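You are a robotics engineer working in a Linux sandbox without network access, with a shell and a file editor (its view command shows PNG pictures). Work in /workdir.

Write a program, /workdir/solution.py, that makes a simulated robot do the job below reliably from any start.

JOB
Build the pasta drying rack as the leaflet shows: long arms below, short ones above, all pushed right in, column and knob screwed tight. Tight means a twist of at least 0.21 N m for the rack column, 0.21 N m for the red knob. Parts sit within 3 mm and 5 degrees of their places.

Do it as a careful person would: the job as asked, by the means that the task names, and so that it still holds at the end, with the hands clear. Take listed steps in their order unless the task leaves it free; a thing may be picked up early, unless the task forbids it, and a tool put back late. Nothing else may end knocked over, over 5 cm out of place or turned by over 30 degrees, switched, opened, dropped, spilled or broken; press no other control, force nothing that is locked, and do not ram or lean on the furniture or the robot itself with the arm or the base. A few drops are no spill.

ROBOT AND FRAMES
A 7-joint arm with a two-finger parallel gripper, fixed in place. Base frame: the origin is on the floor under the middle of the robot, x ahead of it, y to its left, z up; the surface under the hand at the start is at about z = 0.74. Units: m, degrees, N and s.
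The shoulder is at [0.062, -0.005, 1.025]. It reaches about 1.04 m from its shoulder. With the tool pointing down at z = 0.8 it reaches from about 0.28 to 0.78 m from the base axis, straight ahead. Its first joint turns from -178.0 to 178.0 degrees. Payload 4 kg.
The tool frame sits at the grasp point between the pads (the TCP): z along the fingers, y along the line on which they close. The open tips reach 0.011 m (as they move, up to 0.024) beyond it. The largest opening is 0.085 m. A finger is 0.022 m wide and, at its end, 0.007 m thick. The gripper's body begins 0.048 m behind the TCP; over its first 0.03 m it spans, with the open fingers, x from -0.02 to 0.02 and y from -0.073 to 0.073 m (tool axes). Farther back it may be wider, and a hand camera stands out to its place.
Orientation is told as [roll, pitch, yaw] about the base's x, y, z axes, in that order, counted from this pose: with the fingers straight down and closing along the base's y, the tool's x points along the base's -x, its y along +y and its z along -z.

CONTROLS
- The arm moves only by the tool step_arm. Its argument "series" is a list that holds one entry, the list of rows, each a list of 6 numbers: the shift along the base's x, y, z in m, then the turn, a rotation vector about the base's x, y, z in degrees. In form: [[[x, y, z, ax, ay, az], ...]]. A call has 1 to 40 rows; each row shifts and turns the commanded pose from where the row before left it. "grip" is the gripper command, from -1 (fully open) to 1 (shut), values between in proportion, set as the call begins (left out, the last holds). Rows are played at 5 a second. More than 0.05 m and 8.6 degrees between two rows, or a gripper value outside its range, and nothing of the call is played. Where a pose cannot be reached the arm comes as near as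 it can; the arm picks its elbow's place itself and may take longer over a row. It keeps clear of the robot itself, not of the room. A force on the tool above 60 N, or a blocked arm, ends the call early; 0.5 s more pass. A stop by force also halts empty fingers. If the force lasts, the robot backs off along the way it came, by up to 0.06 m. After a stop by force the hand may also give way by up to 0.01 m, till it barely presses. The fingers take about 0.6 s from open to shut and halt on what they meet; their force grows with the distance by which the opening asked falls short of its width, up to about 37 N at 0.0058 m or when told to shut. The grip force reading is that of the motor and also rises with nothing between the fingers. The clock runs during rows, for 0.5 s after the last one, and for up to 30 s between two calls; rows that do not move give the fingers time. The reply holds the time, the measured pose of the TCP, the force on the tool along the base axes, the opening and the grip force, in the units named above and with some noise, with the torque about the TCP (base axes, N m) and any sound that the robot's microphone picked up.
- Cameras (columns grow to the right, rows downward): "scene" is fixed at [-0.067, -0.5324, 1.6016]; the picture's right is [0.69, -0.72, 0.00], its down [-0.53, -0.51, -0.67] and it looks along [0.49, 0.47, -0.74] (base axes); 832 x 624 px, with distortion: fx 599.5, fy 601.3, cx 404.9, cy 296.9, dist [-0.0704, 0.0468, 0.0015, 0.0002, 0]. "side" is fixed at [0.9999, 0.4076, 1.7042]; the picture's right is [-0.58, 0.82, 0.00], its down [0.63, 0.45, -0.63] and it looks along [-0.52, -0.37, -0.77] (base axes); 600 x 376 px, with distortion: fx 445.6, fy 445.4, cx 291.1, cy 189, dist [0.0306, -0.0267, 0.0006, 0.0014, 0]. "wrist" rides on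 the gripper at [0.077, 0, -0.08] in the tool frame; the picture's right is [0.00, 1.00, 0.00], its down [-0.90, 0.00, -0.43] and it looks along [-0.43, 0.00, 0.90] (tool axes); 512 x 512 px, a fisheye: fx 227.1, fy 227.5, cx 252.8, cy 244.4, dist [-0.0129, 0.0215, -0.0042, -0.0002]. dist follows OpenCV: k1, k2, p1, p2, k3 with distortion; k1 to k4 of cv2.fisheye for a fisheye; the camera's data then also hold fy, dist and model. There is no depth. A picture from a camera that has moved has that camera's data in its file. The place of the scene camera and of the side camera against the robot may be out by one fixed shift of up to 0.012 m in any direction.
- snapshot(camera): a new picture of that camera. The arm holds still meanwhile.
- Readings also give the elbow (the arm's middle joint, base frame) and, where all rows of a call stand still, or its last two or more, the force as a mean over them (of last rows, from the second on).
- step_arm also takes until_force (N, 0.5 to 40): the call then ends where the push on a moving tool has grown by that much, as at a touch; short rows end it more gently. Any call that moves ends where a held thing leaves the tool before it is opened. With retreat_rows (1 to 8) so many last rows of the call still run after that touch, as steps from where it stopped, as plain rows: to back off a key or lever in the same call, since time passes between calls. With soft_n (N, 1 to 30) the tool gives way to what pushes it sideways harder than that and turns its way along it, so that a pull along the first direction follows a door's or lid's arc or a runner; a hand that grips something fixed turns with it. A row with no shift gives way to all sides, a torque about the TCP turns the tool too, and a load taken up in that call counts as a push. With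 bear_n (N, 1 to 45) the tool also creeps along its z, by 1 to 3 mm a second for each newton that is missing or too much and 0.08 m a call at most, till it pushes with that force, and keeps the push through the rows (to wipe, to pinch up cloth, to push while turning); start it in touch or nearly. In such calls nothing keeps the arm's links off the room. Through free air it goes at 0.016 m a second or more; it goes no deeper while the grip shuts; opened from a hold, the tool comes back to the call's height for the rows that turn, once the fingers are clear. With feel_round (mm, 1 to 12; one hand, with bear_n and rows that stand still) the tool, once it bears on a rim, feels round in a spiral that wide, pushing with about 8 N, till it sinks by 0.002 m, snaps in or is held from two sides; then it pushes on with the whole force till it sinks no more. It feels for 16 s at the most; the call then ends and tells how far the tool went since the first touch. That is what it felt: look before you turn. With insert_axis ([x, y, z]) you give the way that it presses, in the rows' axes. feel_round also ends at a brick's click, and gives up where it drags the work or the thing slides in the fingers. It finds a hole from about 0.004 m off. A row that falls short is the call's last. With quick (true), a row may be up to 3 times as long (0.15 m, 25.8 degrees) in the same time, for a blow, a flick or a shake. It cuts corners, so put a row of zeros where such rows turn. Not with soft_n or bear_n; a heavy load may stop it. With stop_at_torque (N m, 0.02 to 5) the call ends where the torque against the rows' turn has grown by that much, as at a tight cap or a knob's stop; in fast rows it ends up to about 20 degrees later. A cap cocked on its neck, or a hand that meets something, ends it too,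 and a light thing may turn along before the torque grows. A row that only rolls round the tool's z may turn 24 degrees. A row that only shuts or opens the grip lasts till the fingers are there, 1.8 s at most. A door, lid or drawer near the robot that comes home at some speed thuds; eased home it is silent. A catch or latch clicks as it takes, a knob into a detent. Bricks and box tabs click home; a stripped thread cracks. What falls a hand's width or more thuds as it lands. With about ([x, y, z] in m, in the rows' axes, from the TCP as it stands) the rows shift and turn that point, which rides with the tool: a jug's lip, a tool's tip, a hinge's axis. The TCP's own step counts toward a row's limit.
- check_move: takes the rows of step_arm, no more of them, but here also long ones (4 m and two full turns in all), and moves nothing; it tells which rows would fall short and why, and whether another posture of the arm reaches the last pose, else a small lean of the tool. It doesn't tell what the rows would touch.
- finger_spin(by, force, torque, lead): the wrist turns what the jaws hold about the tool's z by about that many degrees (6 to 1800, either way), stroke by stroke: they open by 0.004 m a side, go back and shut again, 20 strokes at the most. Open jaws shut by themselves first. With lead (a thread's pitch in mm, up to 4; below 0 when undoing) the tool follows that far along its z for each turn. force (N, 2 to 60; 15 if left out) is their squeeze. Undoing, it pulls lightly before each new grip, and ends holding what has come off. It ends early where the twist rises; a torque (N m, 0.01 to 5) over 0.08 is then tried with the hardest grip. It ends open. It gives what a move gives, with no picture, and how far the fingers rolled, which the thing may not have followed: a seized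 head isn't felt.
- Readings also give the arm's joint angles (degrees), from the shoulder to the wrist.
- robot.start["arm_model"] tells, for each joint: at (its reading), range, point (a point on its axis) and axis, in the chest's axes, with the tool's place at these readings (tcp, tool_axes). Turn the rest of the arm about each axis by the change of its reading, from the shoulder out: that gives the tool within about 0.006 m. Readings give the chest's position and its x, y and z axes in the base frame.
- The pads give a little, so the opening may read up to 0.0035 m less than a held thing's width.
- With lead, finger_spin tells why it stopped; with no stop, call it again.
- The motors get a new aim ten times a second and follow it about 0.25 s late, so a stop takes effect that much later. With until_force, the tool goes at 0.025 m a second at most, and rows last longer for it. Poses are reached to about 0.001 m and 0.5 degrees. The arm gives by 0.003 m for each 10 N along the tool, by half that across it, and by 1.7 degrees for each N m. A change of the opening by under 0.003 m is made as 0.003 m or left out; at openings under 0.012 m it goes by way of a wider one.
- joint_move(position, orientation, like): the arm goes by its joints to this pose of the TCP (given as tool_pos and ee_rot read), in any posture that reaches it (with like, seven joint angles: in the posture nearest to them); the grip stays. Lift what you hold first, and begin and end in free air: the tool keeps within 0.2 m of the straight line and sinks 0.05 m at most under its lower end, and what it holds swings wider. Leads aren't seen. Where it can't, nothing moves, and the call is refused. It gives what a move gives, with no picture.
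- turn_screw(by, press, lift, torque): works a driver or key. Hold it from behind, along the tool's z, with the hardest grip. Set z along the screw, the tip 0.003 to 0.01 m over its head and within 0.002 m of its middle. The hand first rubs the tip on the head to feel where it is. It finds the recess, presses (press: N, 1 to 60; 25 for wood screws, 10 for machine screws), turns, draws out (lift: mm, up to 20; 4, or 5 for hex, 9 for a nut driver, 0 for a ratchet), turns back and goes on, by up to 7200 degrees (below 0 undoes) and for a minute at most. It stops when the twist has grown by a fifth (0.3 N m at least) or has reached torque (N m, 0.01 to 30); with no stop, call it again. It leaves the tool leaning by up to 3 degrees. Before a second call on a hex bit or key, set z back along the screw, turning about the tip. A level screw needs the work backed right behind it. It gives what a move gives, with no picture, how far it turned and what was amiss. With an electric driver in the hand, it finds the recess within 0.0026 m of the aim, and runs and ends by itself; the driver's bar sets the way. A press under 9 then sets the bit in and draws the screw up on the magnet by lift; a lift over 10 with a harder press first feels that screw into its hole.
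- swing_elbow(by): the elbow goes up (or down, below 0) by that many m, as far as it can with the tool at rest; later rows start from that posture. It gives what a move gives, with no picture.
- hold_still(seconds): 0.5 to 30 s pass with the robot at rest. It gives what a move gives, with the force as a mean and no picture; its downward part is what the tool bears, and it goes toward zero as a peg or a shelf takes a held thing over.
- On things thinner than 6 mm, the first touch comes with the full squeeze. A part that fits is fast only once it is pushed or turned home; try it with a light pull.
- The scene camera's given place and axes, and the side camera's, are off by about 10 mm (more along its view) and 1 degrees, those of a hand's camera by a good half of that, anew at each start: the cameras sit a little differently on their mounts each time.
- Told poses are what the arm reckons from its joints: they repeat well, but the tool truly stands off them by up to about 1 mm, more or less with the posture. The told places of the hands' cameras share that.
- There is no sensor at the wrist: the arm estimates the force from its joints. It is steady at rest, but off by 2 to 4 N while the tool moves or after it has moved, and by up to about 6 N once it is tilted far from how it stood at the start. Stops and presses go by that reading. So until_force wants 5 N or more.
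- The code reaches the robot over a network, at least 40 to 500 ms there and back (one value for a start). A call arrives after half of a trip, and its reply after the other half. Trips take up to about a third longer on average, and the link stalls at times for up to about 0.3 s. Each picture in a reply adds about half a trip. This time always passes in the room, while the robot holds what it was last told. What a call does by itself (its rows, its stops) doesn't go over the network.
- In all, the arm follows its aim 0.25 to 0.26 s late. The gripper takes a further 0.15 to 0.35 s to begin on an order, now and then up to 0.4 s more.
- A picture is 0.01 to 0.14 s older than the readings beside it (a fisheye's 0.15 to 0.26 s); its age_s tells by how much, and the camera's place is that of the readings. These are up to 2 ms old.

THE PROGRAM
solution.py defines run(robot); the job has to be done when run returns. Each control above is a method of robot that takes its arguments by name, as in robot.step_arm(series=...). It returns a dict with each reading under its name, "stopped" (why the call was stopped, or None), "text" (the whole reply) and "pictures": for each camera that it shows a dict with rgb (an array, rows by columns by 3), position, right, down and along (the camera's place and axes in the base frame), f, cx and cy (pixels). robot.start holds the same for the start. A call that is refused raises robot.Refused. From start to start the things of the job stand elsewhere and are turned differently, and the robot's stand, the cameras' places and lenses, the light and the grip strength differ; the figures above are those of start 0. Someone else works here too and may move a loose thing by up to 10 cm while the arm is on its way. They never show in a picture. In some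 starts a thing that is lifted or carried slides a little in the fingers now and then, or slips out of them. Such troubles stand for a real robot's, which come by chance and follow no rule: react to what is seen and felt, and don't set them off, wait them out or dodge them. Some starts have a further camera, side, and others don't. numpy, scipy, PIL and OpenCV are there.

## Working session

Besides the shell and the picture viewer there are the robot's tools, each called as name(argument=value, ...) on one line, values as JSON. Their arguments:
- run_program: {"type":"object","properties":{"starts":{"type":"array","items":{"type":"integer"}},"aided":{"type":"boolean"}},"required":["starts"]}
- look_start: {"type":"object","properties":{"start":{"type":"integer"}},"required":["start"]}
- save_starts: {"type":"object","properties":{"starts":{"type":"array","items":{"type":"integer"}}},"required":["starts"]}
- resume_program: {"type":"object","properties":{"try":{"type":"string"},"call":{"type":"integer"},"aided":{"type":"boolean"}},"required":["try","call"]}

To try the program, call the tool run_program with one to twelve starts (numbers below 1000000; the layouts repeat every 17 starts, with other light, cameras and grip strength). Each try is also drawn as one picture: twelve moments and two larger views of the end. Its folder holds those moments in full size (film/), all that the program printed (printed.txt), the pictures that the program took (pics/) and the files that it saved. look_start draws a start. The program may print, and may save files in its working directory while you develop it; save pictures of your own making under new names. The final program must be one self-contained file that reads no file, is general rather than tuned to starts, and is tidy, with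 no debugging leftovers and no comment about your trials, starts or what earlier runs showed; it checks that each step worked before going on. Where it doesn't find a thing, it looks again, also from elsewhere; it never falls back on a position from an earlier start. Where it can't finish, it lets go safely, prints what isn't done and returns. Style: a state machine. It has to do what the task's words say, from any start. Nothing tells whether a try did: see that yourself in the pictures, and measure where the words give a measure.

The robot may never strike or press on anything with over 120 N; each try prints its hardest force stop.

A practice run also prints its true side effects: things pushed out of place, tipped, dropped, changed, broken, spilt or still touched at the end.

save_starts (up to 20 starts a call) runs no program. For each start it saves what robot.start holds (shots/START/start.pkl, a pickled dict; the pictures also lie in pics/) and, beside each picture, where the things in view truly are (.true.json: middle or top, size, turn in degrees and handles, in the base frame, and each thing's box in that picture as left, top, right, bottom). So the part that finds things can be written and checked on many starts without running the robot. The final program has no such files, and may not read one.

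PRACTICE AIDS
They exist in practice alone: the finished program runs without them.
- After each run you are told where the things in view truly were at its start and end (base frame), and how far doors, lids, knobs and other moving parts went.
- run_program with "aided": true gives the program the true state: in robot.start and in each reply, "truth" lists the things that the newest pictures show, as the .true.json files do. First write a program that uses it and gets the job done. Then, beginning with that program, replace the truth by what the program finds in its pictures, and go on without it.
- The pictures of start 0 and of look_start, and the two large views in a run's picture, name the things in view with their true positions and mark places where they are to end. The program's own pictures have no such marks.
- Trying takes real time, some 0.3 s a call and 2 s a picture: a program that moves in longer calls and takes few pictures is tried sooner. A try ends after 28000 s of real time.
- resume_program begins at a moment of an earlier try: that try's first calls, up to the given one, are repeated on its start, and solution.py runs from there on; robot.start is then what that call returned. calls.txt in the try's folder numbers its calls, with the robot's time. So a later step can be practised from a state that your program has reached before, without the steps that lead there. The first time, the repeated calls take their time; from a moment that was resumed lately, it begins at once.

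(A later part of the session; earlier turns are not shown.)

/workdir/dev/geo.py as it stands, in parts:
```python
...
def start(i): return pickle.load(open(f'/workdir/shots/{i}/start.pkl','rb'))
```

```bash
cd /workdir; cat > dev/lib0.py <<'EOF'
import numpy as np, pickle, time
from scipy.spatial.transform import Rotation as Rot
R0=np.diag([-1.,1.,-1.])
def Rz(a): return Rot.from_euler('z',a,degrees=True).as_matrix()
def Ry(a): return Rot.from_euler('y',a,degrees=True).as_matrix()
def Rx(a): return Rot.from_euler('x',a,degrees=True).as_matrix()
def pose(r): return np.array(r['tool_pos']),Rot.from_euler('xyz',r['ee_rot'],degrees=True).as_matrix()@R0
def tool(yaw=0,lean=0): return Rz(yaw)@Ry(-lean)@R0
class Arm:
    def __init__(s,robot):
        s.r=robot; s.last=robot.start; s.p,s.R=pose(robot.start); s.log=[]
    def show(s,tag=''):
        r=s.last
        print(tag,'t',r['t'],'p',r['tool_pos'],'rot',r['ee_rot'],'F',r['wrist_force'],'T',r['torque'],'op',r['opening'],r['finger_force'],'q',r['joint angles'],'stop',r['stopped'],list(r.get('pictures',{})))
    def rows(s,p,R,step=0.04,turn=8,hold=0):
        d=np.array(p)-s.p; w=Rot.from_matrix(R@s.R.T).as_rotvec(degrees=True)
        n=max(1,int(np.ceil(max(np.linalg.norm(d)/step,np.linalg.norm(w)/turn))))
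        return [list(map(float,np.r_[d,w]/n))]*n+[[0.]*6]*hold
    def go(s,p=None,R=None,step=0.04,turn=8,hold=1,**kw):
        p=s.p if p is None else np.array(p,float); R=s.R if R is None else R
        rows=s.rows(p,R,step,turn,hold)
        for i in range(0,len(rows),40):
            s.last=s.r.step_arm(series=[rows[i:i+40]],**kw)
            if s.last['stopped']: break
        if s.last['stopped'] or 'bear_n' in kw or 'soft_n' in kw: s.p,s.R=pose(s.last)
        else: s.p,s.R=p,R
        return s.last
    def snap(s,cam='wrist',tag=''):
        r=s.r.snapshot(camera=cam); pic=dict(r['pictures'][cam]); pic['tag']=tag; pic['cam']=cam
        pic['tool_pos']=r.get('tool_pos',s.last['tool_pos']); pic['ee_rot']=r.get('ee_rot',s.last['ee_rot']); pic['truth']=r.get('truth')
        s.log.append(pic); return r
    def save(s): pickle.dump(s.log,open('log.pkl','wb'))
EOF
cat > /tmp/body.py <<'EOF'
def run(robot):
    import os,sys
    print(os.getcwd(),sys.path[:3],sys.version, os.path.exists('/workdir/dev'))
    print(robot.start.get('truth'))
    a=Arm(robot)
    CAM=np.array([0.077,0,-0.08])
    def view(target,yaw,lean,dist,tag):
        R=tool(yaw,lean); al=R@np.array([-0.43,0,0.903])
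        p=np.array(target)-al*dist-R@CAM
        a.go(p,R); a.show(tag); r=a.snap(tag=tag); return r
    r=view([0.80,0.07,0.875],0,30,0.25,'leaf')
    print(r['text']); print(r.keys())
    print(a.last['text'])
    view([0.77,-0.06,0.81],0,25,0.16,'above')
    view([0.77,0.10,0.81],0,25,0.16,'whole')
    view([0.83,-0.04,0.92],0,30,0.17,'r')
    view([0.83,0.18,0.92],0,30,0.17,'l')
    a.go([0.5,0.1,1.0],tool())
    for nm,t in [('foot',[0.487,0.221,0.79]),('small',[0.442,0.046,0.76]),('large',[0.382,-0.068,0.76]),('knob',[0.59,-0.02,0.76]),('col',[0.623,-0.16,0.76]),('sleeve',[0.659,-0.354,0.77]),('collar',[0.55,-0.341,0.76]),('short',[0.504,-0.183,0.76])]:
        view(t,0,0,0.135,nm)
        a.go(a.p+[0,0,0.05])
    a.save()
EOF
cat dev/lib0.py /tmp/body.py > solution.py
```

```text
(no output)
```

run_program(starts=[7], aided=true)

```text
start 7: the program ran to its end; ended at 47 s after 35 calls; force stops 0; side effects: none; picture: runs/003_start7/film.png
truly, at the start (base frame, m): marble foot middle [0.487, 0.221, 0.768], turned -57.0 degrees; dark foot collar middle [0.55, -0.341, 0.749], turned 8.0 degrees; large hub middle [0.382, -0.068, 0.752], turned -141.0 degrees; long rack arm middle [0.45, 0.621, 0.758], turned -89.0 degrees; long rack arm middle [0.45, 0.583, 0.758], turned -89.0 degrees; long rack arm middle [0.451, 0.545, 0.758], turned -89.0 degrees; long rack arm middle [0.452, 0.507, 0.758], turned -89.0 degrees; long rack arm middle [0.452, 0.469, 0.758], turned -89.0 degrees; long rack arm middle [0.453, 0.431, 0.758], turned -89.0 degrees; spacer sleeve middle [0.659, -0.354, 0.758], turned -27.0 degrees; small hub middle [0.442, 0.046, 0.752], turned -43.0 degrees; short rack arm middle [0.498, -0.126, 0.758], turned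 -84.0 degrees; short rack arm middle [0.502, -0.164, 0.758], turned -84.0 degrees; short rack arm middle [0.506, -0.202, 0.758], turned -84.0 degrees; short rack arm middle [0.51, -0.24, 0.758], turned -84.0 degrees; rack column middle [0.623, -0.16, 0.754], turned -79.0 degrees
truly, at the end (base frame, m): marble foot middle [0.487, 0.221, 0.768], turned -57.0 degrees; dark foot collar middle [0.55, -0.341, 0.749], turned 8.0 degrees; large hub middle [0.382, -0.068, 0.752], turned -141.0 degrees; long rack arm middle [0.45, 0.621, 0.758], turned -89.0 degrees; long rack arm middle [0.45, 0.583, 0.758], turned -89.0 degrees; long rack arm middle [0.451, 0.545, 0.758], turned -89.0 degrees; long rack arm middle [0.452, 0.507, 0.758], turned -89.0 degrees; long rack arm middle [0.452, 0.469, 0.758], turned -89.0 degrees; long rack arm middle [0.453, 0.431, 0.758], turned -89.0 degrees; spacer sleeve middle [0.659, -0.354, 0.758], turned -27.0 degrees; small hub middle [0.442, 0.046, 0.752], turned -43.0 degrees; short rack arm middle [0.498, -0.126, 0.758], turned -84.0 degrees; short rack arm middle [0.502, -0.164, 0.758], turned -84.0 degrees; short rack arm middle [0.506, -0.202, 0.758], turned -84.0 degrees; short rack arm middle [0.51, -0.24, 0.758], turned -84.0 degrees; rack column middle [0.623, -0.16, 0.754], turned -79.0 degrees
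09, 0.0705, 0.9859]
ee_rot: [0.1, -30.0, -0.2]
wrist_force: [0.7, 1.2, -0.5]
torque: [-0.1, -0.16, -0.09]
opening: 0.085
finger_force: 0.1
joint angles: [4.1, 29.9, -6.3, 86.0, 13.1, 35.1, 162.3]
elbow: [0.2691, 0.01, 1.3902]
joints allow a turn about the tool's z of: [360.0, -40.0]
chest position: [0.0001, 0.0001, 1.0249]
chest axes: [[1.0, 0.0, 0.0], [0.0, 1.0, 0.0], [0.0, 0.0, 1.0]]
above t 5.9 p [0.75, -0.0597, 0.8717] rot [0.2, -25.2, -0.1] F [0.9, 0.2, 1.1] T [-0.05, 0.25, -0.3] op 0.085 0.1 q [-21.5, 48.7, -28.9, 77.1, 32.7, 35.8, 163.1] stop None []
whole t 8.2 p [0.7508, 0.1006, 0.872] rot [0.0, -25.3, -0.1] F [-0.6, -0.3, 0.9] T [0.25, 0.07, -0.04] op 0.085 0.2 q [-1.7, 48.1, -22.6, 75.7, 35.7, 37.7, 145.1] stop None []
r t 10.6 p [0.7965, -0.0402, 0.9855] rot [0.4, -29.8, -0.2] F [1.8, 1.2, -1.4] T [-0.09, 0.2, -0.18] op 0.085 0.0 q [-19.0, 45.9, -32.8, 62.7, 30.1, 48.1, 166.2] stop None []
l t 13.3 p [0.7965, 0.1809, 0.9852] rot [0.2, -29.9, -0.1] F [0.9, -1.0, 0.4] T [-0.02, 0.08, -0.13] op 0.085 0.0 q [7.3, 48.1, -23.9, 55.3, 34.0, 53.7, 146.3] stop None []
foot t 18.5 p [0.5061, 0.2219, 0.8315] rot [0.0, -0.1, -0.2] F [0.2, -0.3, 1.7] T [0.13, -0.07, -0.01] op 0.085 0.1 q [9.3, 42.6, -28.0, 92.4, 24.2, 51.1, 133.4] stop None []
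small t 22.3 p [0.4602, 0.047, 0.8016] rot [0.1, -0.1, -0.3] F [1.4, 0.7, 0.6] T [-0.07, 0.15, -0.3] op 0.085 0.1 q [-12.5, 37.0, -27.1, 112.9, 27.4, 36.3, 147.3] stop None []
large t 26.0 p [0.4006, -0.0672, 0.8018] rot [0.1, 0.0, -0.1] F [0.3, 1.6, 0.9] T [-0.31, 0.12, -0.22] op 0.085 0.0 q [-33.5, 33.3, -30.1, 123.2, 32.0, 31.2, 159.4] stop None []
knob t 30.1 p [0.6092, -0.0184, 0.8011] rot [0.0, 0.1, -0.1] F [0.2, 0.2, -0.5] T [0.06, 0.16, 0.05] op 0.085 0.0 q [-20.5, 52.5, -34.4, 81.7, 32.7, 56.1, 157.9] stop None []
col t 33.8 p [0.6423, -0.1592, 0.8016] rot [0.1, 0.0, -0.1] F [0.7, 0.0, 0.7] T [-0.07, 0.1, -0.2] op 0.085 0.1 q [-32.3, 59.1, -37.7, 67.7, 35.5, 64.3, 173.4] stop None []
sleeve t 37.9 p [0.6627, -0.2706, 0.8286] rot [0.1, 0.0, -0.1] F [0.7, 0.6, 0.0] T [-0.19, 0.14, -0.1] op 0.085 0.0 q [-43.1, 84.7, -100.6, 47.4, 93.1, 101.4, 175.4] stop None []
collar t 41.0 p [0.5529, -0.2586, 0.7798] rot [0.1, -0.1, -0.5] F [0.6, 0.9, 1.1] T [-0.14, 0.15, -0.18] op 0.085 0.0 q [-59.3, 90.3, -100.1, 80.2, 91.9, 99.8, 158.8] stop None []
short t 44.9 p [0.507, -0.1006, 0.7801] rot [0.0, 0.0, -0.5] F [1.3, 0.3, 0.3] T [-0.01, 0.3, -0.14] op 0.085 0.1 q [-52.3, 87.2, -96.5, 101.9, 85.9, 95.8, 129.5] stop None []
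```

```bash
cd /workdir; ls runs/003_start7 runs/003_start7/*/ | head -80; head -c 3500 runs/003_start7/printed.txt | cut -c1-400; head -8 runs/003_start7/calls.txt | cut -c1-300
```

```text
runs/003_start7:
calls.txt
film
film.png
log.pkl
pics
printed.txt
solution.py

runs/003_start7/film/:
00_0s.png
01_6s.png
02_13s.png
03_13s.png
04_19s.png
05_24s.png
06_30s.png
07_36s.png
08_41s.png
09_41s.png
10_47s.png
11_47s.png

runs/003_start7/pics/:
000_scene.json
000_scene.png
000_side.json
000_side.png
000_wrist.json
000_wrist.png
002_wrist.json
002_wrist.png
005_wrist.json
005_wrist.png
007_wrist.json
007_wrist.png
009_wrist.json
009_wrist.png
012_wrist.json
012_wrist.png
016_wrist.json
016_wrist.png
019_wrist.json
019_wrist.png
023_wrist.json
023_wrist.png
027_wrist.json
027_wrist.png
030_wrist.json
030_wrist.png
034_wrist.json
034_wrist.png
038_wrist.json
038_wrist.png
041_wrist.json
041_wrist.png
[{'name': 'marble foot', 'centre': [0.487, 0.221, 0.768], 'size': [0.18, 0.18, 0.057], 'yaw': -57.0, 'tilt': 0, 'foot_top_z': [0.74, 0.797]}, {'name': 'dark foot collar', 'centre': [0.55, -0.341, 0.749], 'size': [0.054, 0.054, 0.018], 'yaw': 8.0, 'tilt': 0, 'foot_top_z': [0.74, 0.758]}, {'name': 'large hub', 'centre': [0.382, -0.068, 0.752], 'size': [0.058, 0.058, 0.024], 'yaw': -141.0, 'tilt': 0,
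leaf t 3.5 p [0.7009, 0.0705, 0.9859] rot [0.1, -30.0, -0.2] F [0.7, 1.2, -0.5] T [-0.1, -0.16, -0.09] op 0.085 0.1 q [4.1, 29.9, -6.3, 86.0, 13.1, 35.1, 162.3] stop None []
taken
dict_keys(['stopped', 'text', 'taken', 'truth', 'pictures'])
t: 3.5
tool_pos: [0.7009, 0.0705, 0.9859]
ee_rot: [0.1, -30.0, -0.2]
wrist_force: [0.7, 1.2, -0.5]
torque: [-0.1, -0.16, -0.09]
opening: 0.085
finger_force: 0.1
joint angles: [4.1, 29.9, -6.3, 86.0, 13.1, 35.1, 162.3]
elbow: [0.2691, 0.01, 1.3902]
joints allow a turn about the tool's z of: [360.0, -40.0]
chest position: [0.0001, 0.0001, 1.0249]
chest axes: [[1.0, 0.0, 0.0], [0.0, 1.0, 0.0], [0.0, 0.0, 1.0]]
above t 5.9 p [0.75, -0.0597, 0.8717] rot [0.2, -25.2, -0.1] F [0.9, 0.2, 1.1] T [-0.05, 0.25, -0.3] op 0.085 0.1 q [-21.5, 48.7, -28.9, 77.1, 32.7, 35.8, 163.1] stop None []
whole t 8.2 p [0.7508, 0.1006, 0.872] rot [0.0, -25.3, -0.1] F [-0.6, -0.3, 0.9] T [0.25, 0.07, -0.04] op 0.085 0.2 q [-1.7, 48.1, -22.6
1 3.5 s step_arm
2 3.7 s snapshot
3 5.9 s step_arm
4 6.2 s snapshot
5 8.2 s step_arm
6 8.6 s snapshot
7 10.6 s step_arm
8 10.9 s snapshot
```

```bash
cd /workdir; cat > dev/mont.py <<'EOF'
import sys
from PIL import Image
import numpy as np
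def mont(ims,cols,out):
    w=max(i.size[0] for i in ims); h=max(i.size[1] for i in ims)
    rows=(len(ims)+cols-1)//cols
    W=Image.new('RGB',(w*cols,h*rows))
    for j,im in enumerate(ims): W.paste(im,((j%cols)*w,(j//cols)*h))
    W.save(out)
def gain(im,g): return Image.fromarray(np.clip(np.asarray(im.convert('RGB'),float)*g,0,255).astype('uint8'))
EOF
python3 -c "
import sys; sys.path.insert(0,'dev')
from mont import *
f=lambda n:gain(Image.open(f'runs/003_start7/pics/{n:03d}_wrist.png'),1.6)
mont([f(n).rotate(180).crop((60,100,452,492)).resize((784,784),Image.LANCZOS) for n in [5,7,9,12]],2,'/tmp/a.png')
mont([f(n).crop((106,110,406,410)).resize((600,600),Image.LANCZOS) for n in [16,19,23,27,30,41]],3,'/tmp/b.png')
"
```

```text
(no output)
```

View /tmp/a.png

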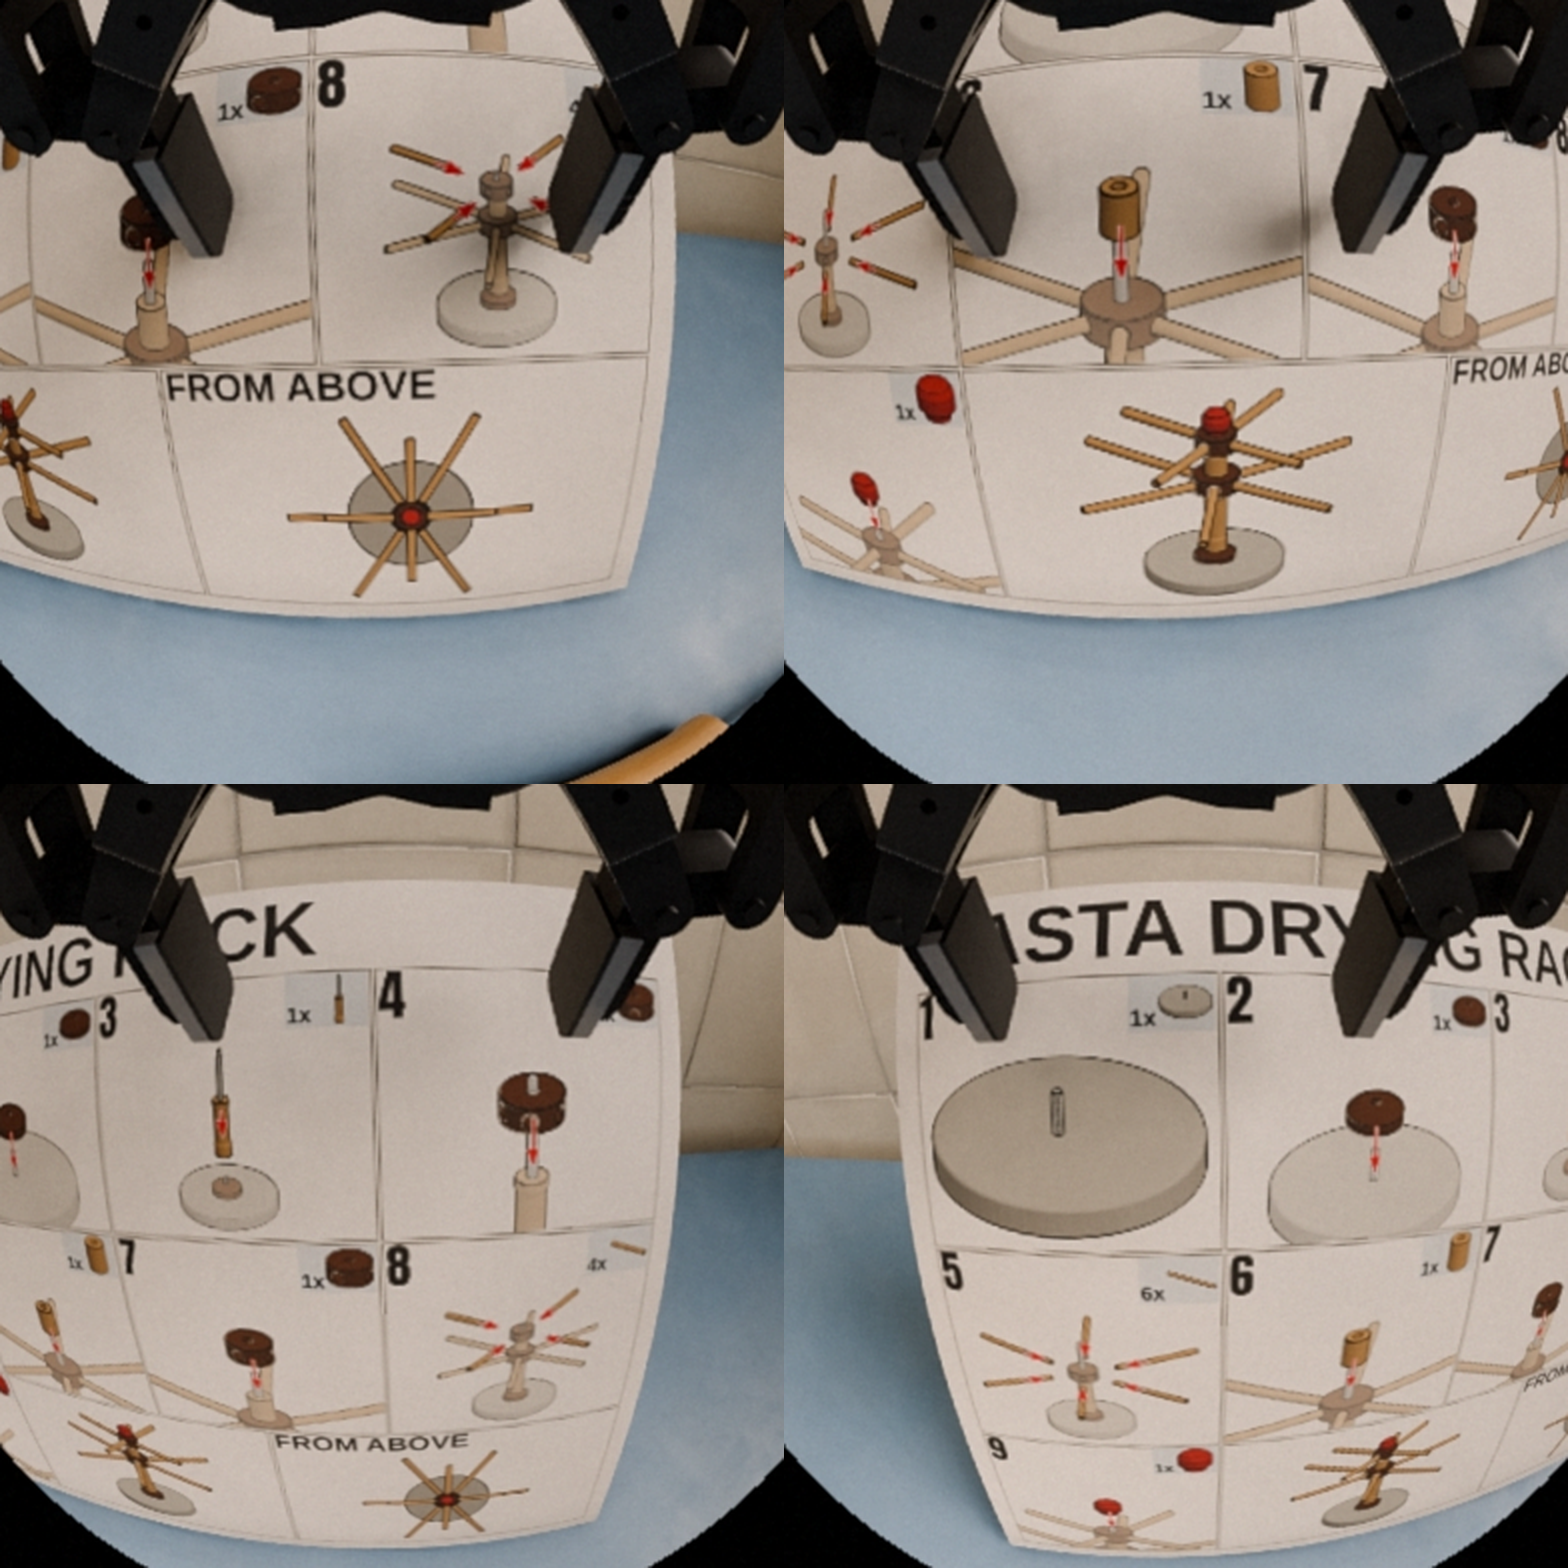

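View /tmp/b.png

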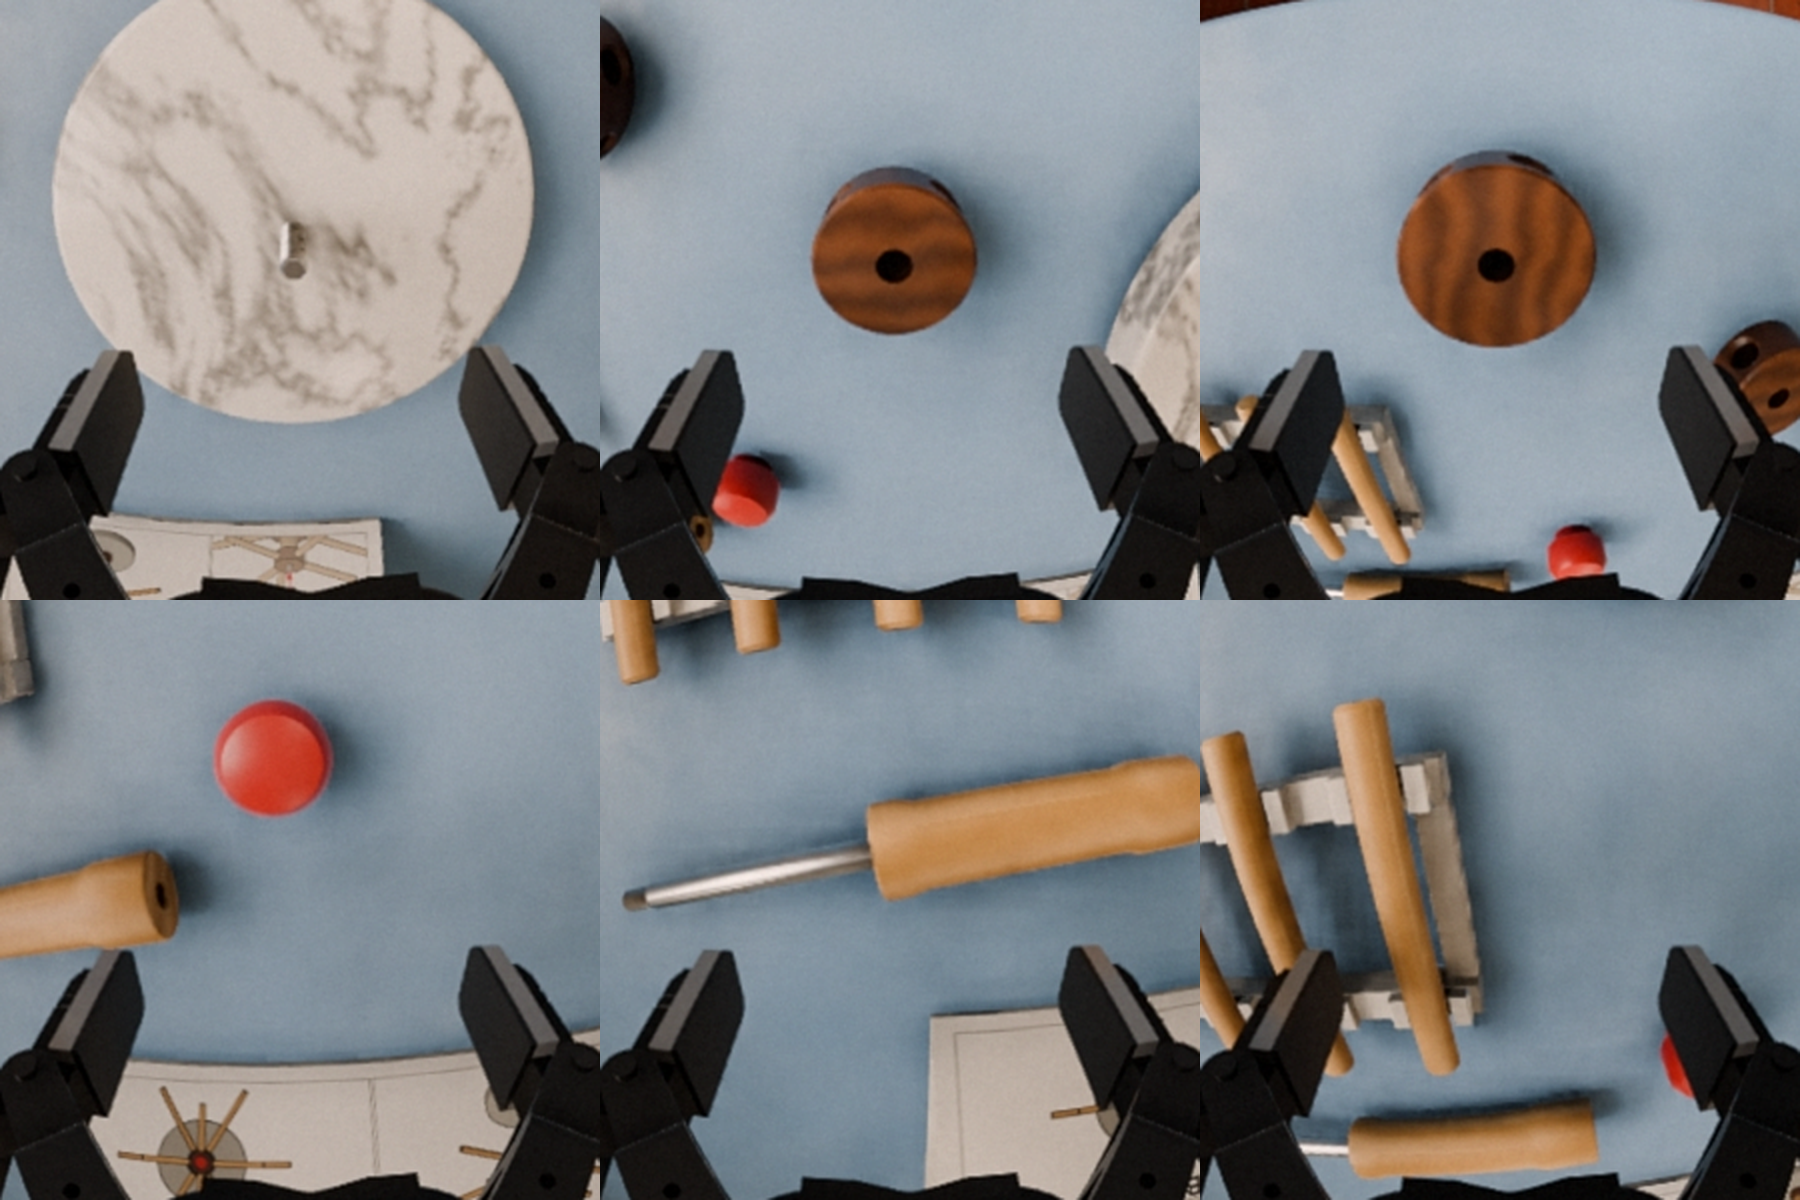

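```bash
cd /workdir; python3 -c "
import sys; sys.path.insert(0,'dev')
from mont import *
mont([Image.open(f'shots/{i}/pics/000_wrist.png').resize((300,300),Image.LANCZOS) for i in range(17)],6,'/tmp/a.png')
"
```

```text
(no output)
```

View /tmp/a.png

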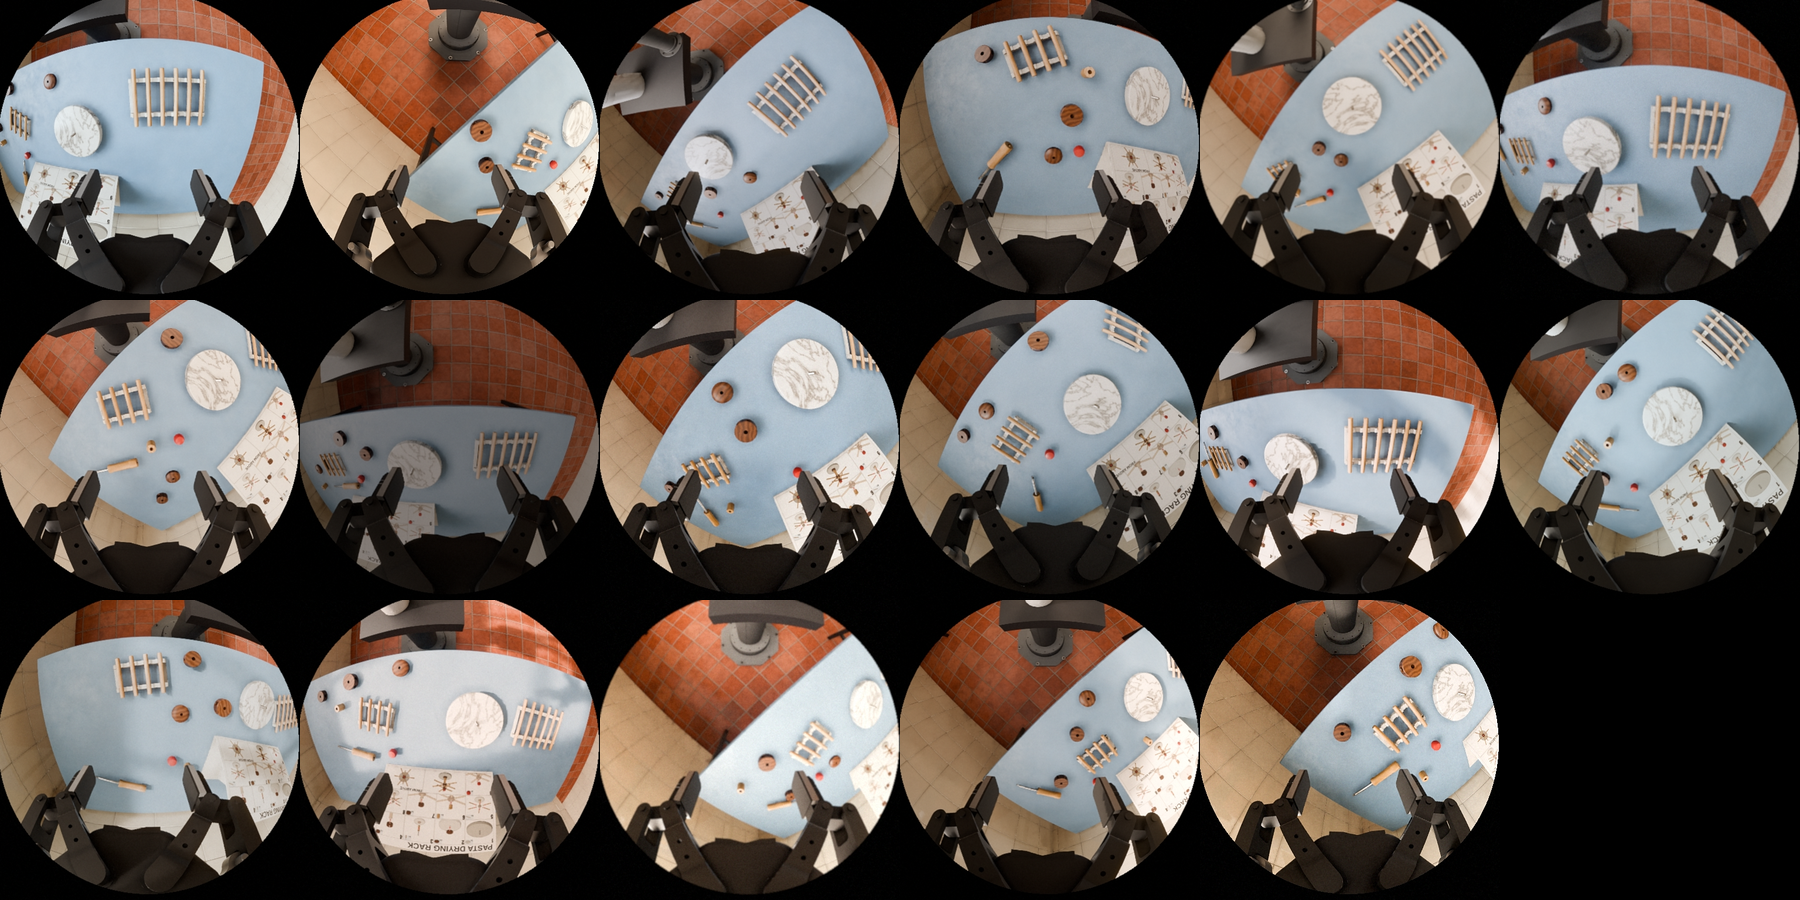

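```bash
cd /workdir; cat > dev/lib1.py <<'EOF'
import numpy as np, pickle, time
from scipy.spatial.transform import Rotation as Rot
R0=np.diag([-1.,1.,-1.])
CAM=np.array([0.077,0,-0.08])
def Rz(a): return Rot.from_euler('z',a,degrees=True).as_matrix()
def Ry(a): return Rot.from_euler('y',a,degrees=True).as_matrix()
def Rx(a): return Rot.from_euler('x',a,degrees=True).as_matrix()
def pose(r): return np.array(r['tool_pos']),Rot.from_euler('xyz',r['ee_rot'],degrees=True).as_matrix()@R0
def tool(head=0,lean=0):
    "camera side towards heading; fingers lean towards heading"
    return Rz(head)@Ry(-lean)@Rz(180)@R0
def az(p): return np.degrees(np.arctan2(p[1],p[0]-0.06))
def U(a): return np.array([np.cos(np.radians(a)),np.sin(np.radians(a)),0])
Z=np.array([0,0,1.])
class Arm:
    def __init__(s,robot):
        s.r=robot; s.last=robot.start; s.log=[]
    @property
    def p(s): return pose(s.last)[0]
    @property
    def R(s): return pose(s.last)[1]
    def show(s,tag=''):
        r=s.last
        print(tag,'t',r['t'],'p',r['tool_pos'],'r',r['ee_rot'],'F',r['wrist_force'],'T',r['torque'],'op',r['opening'],r['finger_force'],'q',[round(x) for x in r['joint angles']],r['stopped'] or '', r.get('sound',''))
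    def rows(s,d,w,step=0.04,turn=8,hold=0):
        n=max(1,int(np.ceil(max(np.linalg.norm(d)/step,np.linalg.norm(w)/turn))))
        return [list(map(float,np.r_[d,w]/n))]*n+[[0.]*6]*hold
    def play(s,rows,**kw):
        for i in range(0,len(rows),40):
            s.last=s.r.step_arm(series=[rows[i:i+40]],**kw)
            if s.last['stopped']: break
        return s.last
    def by(s,d,w=(0,0,0),step=0.04,turn=8,hold=0,**kw):
        return s.play(s.rows(np.array(d,float),np.array(w,float),step,turn,hold),**kw)
    def go(s,p=None,R=None,step=0.04,turn=8,hold=1,fine=0,**kw):
        p=s.p if p is None else np.array(p,float); R=s.R if R is None else R
        for k in range(1+fine):
            s.by(p-s.p,Rot.from_matrix(R@s.R.T).as_rotvec(degrees=True),step,turn,hold,**kw)
            e=np.linalg.norm(p-s.p)
            if e>0.01 and not s.last['stopped']: s.show('SHORT'); print(s.last['text']); raise RuntimeError('short')
            if e<0.0002 or s.last['stopped']: break
        return s.last
    def grip(s,w,n=1):
        return s.play([[0.]*6]*n,grip=float(np.clip(1-2*w/0.085,-1,1)))
    def snap(s,tag='',cam='wrist'):
        r=s.r.snapshot(camera=cam); pic=dict(r['pictures'][cam]); pic['tag']=tag; pic['cam']=cam
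        pic['tool_pos']=s.last['tool_pos']; pic['ee_rot']=s.last['ee_rot']; pic['truth']=r.get('truth'); pic['opening']=s.last['opening']
        s.log.append(pic); return pic
    def save(s): pickle.dump(s.log,open('log.pkl','wb'))
    def view(s,target,head,lean,dist,tag,off=0):
        R=tool(head,lean); al=R@Ry(-25.5+off)@Z
        p=np.array(target)-al*dist-R@CAM
        s.go(np.r_[p[:2],max(p[2],s.p[2])],R); s.go(p,R,hold=2); s.show(tag); return s.snap(tag)
EOF
cat > /tmp/body.py <<'EOF'
def run(robot):
    a=Arm(robot)
    try: body(a,robot)
    finally: a.save()
def body(a,robot):
    T={}
    for t in robot.start['truth']: T.setdefault(t['name'],[]).append(t)
    C=lambda n:np.array(T[n][0]['centre'])
    r=robot.check_move(series=[[[0,0,0,0,0,-170],[0.5,0,-0.2,0,0,0]]]); print(r)
    f=C('marble foot'); h=az(f)
    a.by([0,0,0],[0,0,-(180-h)],turn=24); a.show('turned')
    tgt=a.p+[0.0,0.03,-0.02]; R=tool(h,0)
    for k in range(4):
        a.go(tgt,R); print('err',(a.p-tgt)*1000, Rot.from_matrix(a.R@R.T).as_rotvec(degrees=True))
    for k in range(5):
        p=a.p; a.by([0.0003,0,0],hold=0); print('step',(a.p-p)*1000)
    for k in range(4):
        p=a.p; a.by([-0.0003,0,0],hold=0); print('step',(a.p-p)*1000)
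    hub=C('large hub'); 
    for hd,ln in [(0,25),(60,25),(120,10),(-60,25),(-120,10),(0,55),(0,-10)]:
        a.view(f+[0,0,0.01],h+hd,ln,0.2,'foot'); a.by([0,0,0.03])
    a.view(f+[0,0,0.015],h+170,-35,0.13,'stud'); a.by([0,0,0.1])
    for n in ['large hub','small hub','dark foot collar','spacer sleeve']:
        c=C(n); h=az(c)
        a.go(np.r_[a.p[:2],0.95]); 
        a.go(np.r_[c[:2],0.95],tool(h+90,0))
        a.view(c,h+90,25,0.14,n+' top'); a.by([0,0,0.05])
        a.view(c,h+90,-35,0.125,n+' side',off=-5); a.by([0,0,0.1])
    c=C('rack column'); h=az(c)
    a.go(np.r_[c[:2]-0.15*U(h)[:2],0.95],tool(h,25))
    a.view(c,h,30,0.16,'col'); a.by([0,0,0.05]); a.view(c,h+40,30,0.16,'col')
EOF
cat dev/lib1.py /tmp/body.py > solution.py
```

```text
(no output)
```

run_program(starts=[5], aided=true)

```text
start 5: the program crashed; ended at 37 s after 28 calls; force stops 0; side effects: none; picture: runs/004_start5/film.png
truly, at the start (base frame, m): marble foot middle [0.512, 0.169, 0.768], turned -3.0 degrees; dark foot collar middle [0.376, 0.023, 0.749], turned 116.0 degrees; large hub middle [0.337, -0.378, 0.752], turned 115.0 degrees; long rack arm middle [0.466, 0.545, 0.758], turned -93.0 degrees; long rack arm middle [0.465, 0.507, 0.758], turned -93.0 degrees; long rack arm middle [0.463, 0.469, 0.758], turned -93.0 degrees; long rack arm middle [0.461, 0.431, 0.758], turned -93.0 degrees; long rack arm middle [0.459, 0.393, 0.758], turned -93.0 degrees; long rack arm middle [0.458, 0.355, 0.758], turned -93.0 degrees; spacer sleeve middle [0.625, -0.209, 0.758], turned -63.0 degrees; small hub middle [0.426, -0.306, 0.752], turned -72.0 degrees; short rack arm middle [0.528, -0.117, 0.758], turned -90.0 degrees; short rack arm middle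 [0.528, -0.155, 0.758], turned -90.0 degrees; short rack arm middle [0.528, -0.193, 0.758], turned -90.0 degrees; short rack arm middle [0.528, -0.231, 0.758], turned -90.0 degrees; rack column middle [0.578, -0.378, 0.754], turned 12.0 degrees
truly, at the end (base frame, m): marble foot middle [0.512, 0.169, 0.768], turned -3.0 degrees; dark foot collar middle [0.376, 0.023, 0.749], turned 116.0 degrees; large hub middle [0.337, -0.378, 0.752], turned 115.0 degrees; long rack arm middle [0.466, 0.545, 0.758], turned -93.0 degrees; long rack arm middle [0.465, 0.507, 0.758], turned -93.0 degrees; long rack arm middle [0.463, 0.469, 0.758], turned -93.0 degrees; long rack arm middle [0.461, 0.431, 0.758], turned -93.0 degrees; long rack arm middle [0.459, 0.393, 0.758], turned -93.0 degrees; long rack arm middle [0.458, 0.355, 0.758], turned -93.0 degrees; spacer sleeve middle [0.625, -0.209, 0.758], turned -63.0 degrees; small hub middle [0.426, -0.306, 0.752], turned -72.0 degrees; short rack arm middle [0.528, -0.117, 0.758], turned -90.0 degrees; short rack arm middle [0.528, -0.155, 0.758], turned -90.0 degrees; short rack arm middle [0.528, -0.193, 0.758], turned -90.0 degrees; short rack arm middle [0.528, -0.231, 0.758], turned -90.0 degrees; rack column middle [0.578, -0.378, 0.754], turned 12.0 degrees
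8, 91, 18]  
err [ 0.   0.1 -0.5] [-0.09360586 -0.03518456  0.19954121]
err [ 0.1 -0.2  0.8] [-0.09357518 -0.03526625  0.29954118]
err [ 0.3 -0.2  0.1] [ 0.14175311  0.47948394 -0.20150467]
err [ 0.2 -0.2  0.1] [-0.09372811 -0.0348576  -0.20045869]
step [0.  0.  0.1]
step [ 0.5  1.  -0.1]
step [0. 0. 0.]
step [ 0.9 -0.5 -0.2]
step [0. 0. 0.]
step [0.  0.1 0. ]
step [0. 0. 0.]
step [-1.1  0.6  0.1]
step [ 0.1 -0.1  0.1]
foot t 20.9 p [0.48, 0.1569, 0.873] r [0.2, 25.1, -159.3] F [0.4, -0.9, -0.2] T [0.06, 0.08, 0.06] op 0.0851 0.0 q [72, 40, 76, 129, -82, 44, 78]  
foot t 26.3 p [0.5066, 0.1354, 0.8731] r [0.0, 24.9, -99.6] F [0.7, -1.3, 0.5] T [0.03, 0.07, 0.11] op 0.0851 0.1 q [38, 41, 57, 109, -66, 69, 131]  
foot t 31.7 p [0.5184, 0.1628, 0.8789] r [0.0, 9.8, -39.2] F [0.0, 0.5, 1.0] T [-0.02, 0.03, 0.0] op 0.0851 0.1 q [43, 45, 51, 88, -41, 74, 158]  
SHORT t 37.3 p [0.4946, 0.1812, 0.9079] r [-7.6, 20.9, 79.1] F [0.9, 0.2, 0.3] T [0.02, 0.2, 0.01] op 0.0851 0.1 q [0, 73, -95, 86, 78, 117, 175]  
t: 37.3
tool_pos: [0.4946, 0.1812, 0.9079]
ee_rot: [-7.6, 20.9, 79.1]
wrist_force: [0.9, 0.2, 0.3]
torque: [0.02, 0.2, 0.01]
opening: 0.0851
finger_force: 0.1
joint angles: [-0.5, 72.6, -94.8, 85.6, 78.4, 117.4, 175.4]
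elbow: [0.4599, -0.0161, 1.157]
out of reach, approached as far as the arm can: row 16 (row 16: joint 6, 7 at its end (1 is at the shoulder); short by 0.001 m and 4.0 degrees)
joints allow a turn about the tool's z of: [360.0, 0.0]
chest position: [-0.0002, 0.0, 1.0248]
chest axes: [[1.0, 0.0, 0.0], [0.0, 1.0, 0.0], [0.0, 0.0, 1.0]]
Traceback (most recent call last):
  File "solution.py", line 56, in run
    try: body(a,robot)
         ~~~~^^^^^^^^^
  File "solution.py", line 74, in body
    a.view(f+[0,0,0.01],h+hd,ln,0.2,'foot'); a.by([0,0,0.03])
    ~~~~~~^^^^^^^^^^^^^^^^^^^^^^^^^^^^^^^^^
  File "solution.py", line 53, in view
    s.go(np.r_[p[:2],max(p[2],s.p[2])],R); s.go(p,R,hold=2); s.show(tag); return s.snap(tag)
    ~~~~^^^^^^^^^^^^^^^^^^^^^^^^^^^^^^^^^
  File "solution.py", line 40, in go
    if e>0.01 and not s.last['stopped']: s.show('SHORT'); print(s.last['text']); raise RuntimeError('short')
                                                                                 ^^^^^^^^^^^^^^^^^^^^^^^^^^^
RuntimeError: short
```

```bash
cd /workdir; head -8 runs/004_start5/printed.txt | cut -c1-900
```

```text
{'stopped': None, 'text': 'would fall short: row 2 (row 2: joint 4 at its end (1 is at the shoulder); short by 0.246 m and 0.0 degrees; no clear posture reaches the last pose from here)', 'would fall short': 'row 2 (row 2: joint 4 at its end (1 is at the shoulder); short by 0.246 m and 0.0 degrees; no clear posture reaches the last pose from here)', 'truth': [{'name': 'marble foot', 'centre': [0.512, 0.169, 0.768], 'size': [0.18, 0.18, 0.057], 'yaw': -3.0, 'tilt': 0, 'foot_top_z': [0.74, 0.797]}, {'name': 'dark foot collar', 'centre': [0.376, 0.023, 0.749], 'size': [0.054, 0.054, 0.018], 'yaw': 116.0, 'tilt': 0, 'foot_top_z': [0.74, 0.758]}, {'name': 'large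 hub', 'centre': [0.337, -0.378, 0.752], 'size': [0.058, 0.058, 0.024], 'yaw': 115.0, 'tilt': 0, 'foot_top_z': [0.74, 0.764]}, {'name': 'long rack arm', 'centre': [0.466, 0.545, 0.758], 'size': [0.012, 0.012, 0.165], 'yaw': -93.0, 'til
turned t 3.1 p [0.4265, 0.3306, 0.9885] r [0.1, 0.1, -159.9] F [0.9, -0.1, -0.6] T [0.06, 0.09, -0.05] op 0.0851 0.1 q [83, 49, 85, 82, -48, 91, 18]  
err [ 0.   0.1 -0.5] [-0.09360586 -0.03518456  0.19954121]
err [ 0.1 -0.2  0.8] [-0.09357518 -0.03526625  0.29954118]
err [ 0.3 -0.2  0.1] [ 0.14175311  0.47948394 -0.20150467]
err [ 0.2 -0.2  0.1] [-0.09372811 -0.0348576  -0.20045869]
step [0.  0.  0.1]
step [ 0.5  1.  -0.1]
```

```bash
cd /workdir; cat >> dev/lib1.py <<'EOF'
class Kin:
    def __init__(s,start):
        m=start['arm_model']; o=np.array(start['chest position'])
        s.q0=np.array(m['at']); s.lim=np.array(m['range']); s.pt=np.array(m['point'])+o
        s.ax=np.array(m['axis']); s.ax/=np.linalg.norm(s.ax,axis=1)[:,None]
        s.tcp=np.array(m['tcp'])+o; s.R=np.array(m['tool_axes']).T
    def fk(s,q):
        R=np.eye(3); t=np.zeros(3); P=[];A=[]
        Rs=Rot.from_rotvec(s.ax*np.radians(q-s.q0)[:,None]).as_matrix()
        for i in range(7):
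            P.append(R@s.pt[i]+t); A.append(R@s.ax[i])
            t=t+R@(s.pt[i]-Rs[i]@s.pt[i]); R=R@Rs[i]
        return R@s.tcp+t,R@s.R,np.array(P),np.array(A)
    def ik(s,p,R,q,q3=0):
        q=np.array(q,float); free=[0,1,3,4,5,6]; q[2]=q3
        for _ in range(60):
            t,Rt,P,A=s.fk(q)
            e=np.r_[p-t,0.3*Rot.from_matrix(R@Rt.T).as_rotvec()]
            if np.linalg.norm(e)<1e-4: break
            J=np.vstack([np.cross(A,t-P).T,0.3*A.T])[:,free]
            dq=np.degrees(J.T@np.linalg.solve(J@J.T+1e-4*np.eye(6),e))
            q[free]+=dq*min(1,25/np.abs(dq).max())
        q=(q+180)%360-180
        return q,np.linalg.norm(e)<1e-3,np.minimum(q-s.lim[:,0],s.lim[:,1]-q).min()
    def posture(s,p,R):
        h=az(p); head=np.degrees(np.arctan2(R[1,1],R[0,1]))+90
        return s.ik(p,R,[h,40,0,80,0,60,(head-h+180)%360-180])
def euler(R): return Rot.from_matrix(R@R0.T).as_euler('xyz',degrees=True).tolist()
def _jm(s,p,R,like=None):
    if not hasattr(s,'kin'): s.kin=Kin(s.start if hasattr(s,'start') else s.r.start)
    p=np.array(p,float)
    if like is None:
        like,ok,m=s.kin.posture(p,R)
        if not ok or m<0: print('IK?',ok,m,like.round())
    s.last=s.r.joint_move(position=p.tolist(),orientation=euler(R),like=list(map(float,like)))
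    return s.last
Arm.jm=_jm
def _view(s,target,head,lean,dist,tag,off=0):
    R=tool(head,lean); al=R@Ry(-25.5+off)@Z
    p=np.array(target)-al*dist-R@CAM
    if s.p[2]<0.88: s.go(np.r_[s.p[:2],0.88],hold=0)
    s.jm(np.r_[p[:2],max(p[2],0.88)],R); s.go(p,R,hold=2); s.show(tag); return s.snap(tag)
Arm.view=_view
EOF
python3 -c "
import sys; sys.path.insert(0,'dev')
from geo import start
from lib1 import *
np.set_printoptions(precision=3,suppress=True)
s=start(5); k=Kin(s)
t,R,P,A=k.fk(np.array([-0.5, 72.6, -94.8, 85.6, 78.4, 117.4, 175.4])); print(t,euler(R))
t,R,P,A=k.fk(np.zeros(7)); print(t,R,P,A)
for hd in [0,60,120,170,-60,-120]:
    print(hd,k.posture(np.array([0.5,0.1,0.85]),tool(12+hd,30)))
"
cat > /tmp/body.py <<'EOF'
def run(robot):
    a=Arm(robot)
    try: body(a,robot)
    finally: a.save()
def body(a,robot):
    np.set_printoptions(precision=2,suppress=True)
    T={}
    for t in robot.start['truth']: T.setdefault(t['name'],[]).append(t)
    C=lambda n:np.array(T[n][0]['centre'])
    f=C('marble foot'); h=az(f)
    tgt=f+[0,0,0.15]; R=tool(h,40)
    a.jm(tgt,R); a.show('jm'); print(a.last['text'])
    cmd=tgt.copy()
    def st(d,n=1,hold=0,tag=''):
        nonlocal cmd
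        d=np.array(d,float)/1000
        a.play([list(np.r_[d/n,0,0,0])]*n+[[0.]*6]*hold); cmd=cmd+d
        print(tag,d*1000,n,hold,'err',(a.p-cmd)*1000, Rot.from_matrix(a.R@R.T).as_rotvec(degrees=True),a.last['wrist_force'])
    st([0,0,0],hold=3); st([0,0,0],hold=3)
    for k in range(3): st([0,0,10]); st([0,0,-10])
    for k in range(2): st([0,0,10],hold=3); st([0,0,-10],5,hold=3)
    for k in range(2): st([10,0,0]); st([-10,0,0])
    for k in range(2): st([0,10,0]); st([0,-10,0])
    for k in range(12): st([0,0,-1])
    for k in range(6): st([0.3,0,0])
    hub=C('large hub'); 
    for hd,ln in [(0,25),(60,25),(120,10),(-60,25),(-120,10),(0,55),(0,-10)]:
        a.view(f+[0,0,0.01],h+hd,ln,0.2,'foot')
    a.view(f+[0,0,0.015],h+170,-35,0.13,'stud')
    for n in ['large hub','small hub','dark foot collar','spacer sleeve']:
        c=C(n); h=az(c)
        a.view(c,h,25,0.14,n+' top')
        a.view(c,h+160,-35,0.125,n+' side',off=-10)
    c=C('rack column'); h=az(c)
    a.view(c,h,30,0.16,'col'); a.view(c,h+50,30,0.16,'col')
    c=np.array([0.61,0.0,0.755])
EOF
cat dev/lib1.py /tmp/body.py > solution.py
```

```text
[0.495 0.181 0.908] [-7.614484724023273, 20.847137766198706, 79.1215056565368]
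[0.06  0.001 2.069] [[-1. -0. -0.]
 [ 0. -1.  0.]
 [-0.  0.  1.]] [[ 0.06   0.     0.896]
 [ 0.06  -0.005  1.025]
 [ 0.06  -0.012  1.235]
 [ 0.06  -0.005  1.446]
 [ 0.06   0.001  1.654]
 [ 0.06   0.001  1.76 ]
 [ 0.06   0.001  1.927]] [[ 0.  0.  1.]
 [-0.  1.  0.]
 [ 0. -0. -1.]
 [-0.  1.  0.]
 [ 0. -0. -1.]
 [ 0.  1. -0.]
 [ 0. -0. -1.]]
0 (array([ 12.939,  24.492,   0.   , 132.623,  -3.764,  -7.122,   2.92 ]), np.True_, np.float64(12.376928824225558))
60 (array([ -7.036,  32.075,   0.   , 114.854, -51.321,  38.959, 121.551]), np.True_, np.float64(30.14578460303875))
120 (array([ -1.724,  45.784,   0.   ,  83.803, -22.153,  73.414, 144.465]), np.True_, np.float64(30.534706892248437))
170 (array([  9.914,  52.682,   0.   ,  68.32 ,  -3.953,  88.769, 173.217]), np.True_, np.float64(1.7834398994742173))
-60 (array([  32.38 ,   32.427,    0.   ,  113.947,   50.244,   39.884,
       -121.619]), np.True_, np.float64(31.053184042975374))
-120 (array([  26.714,   46.114,    0.   ,   83.014,   21.675,   74.126,
       -145.033]), np.True_, np.float64(29.96712488791451))
```

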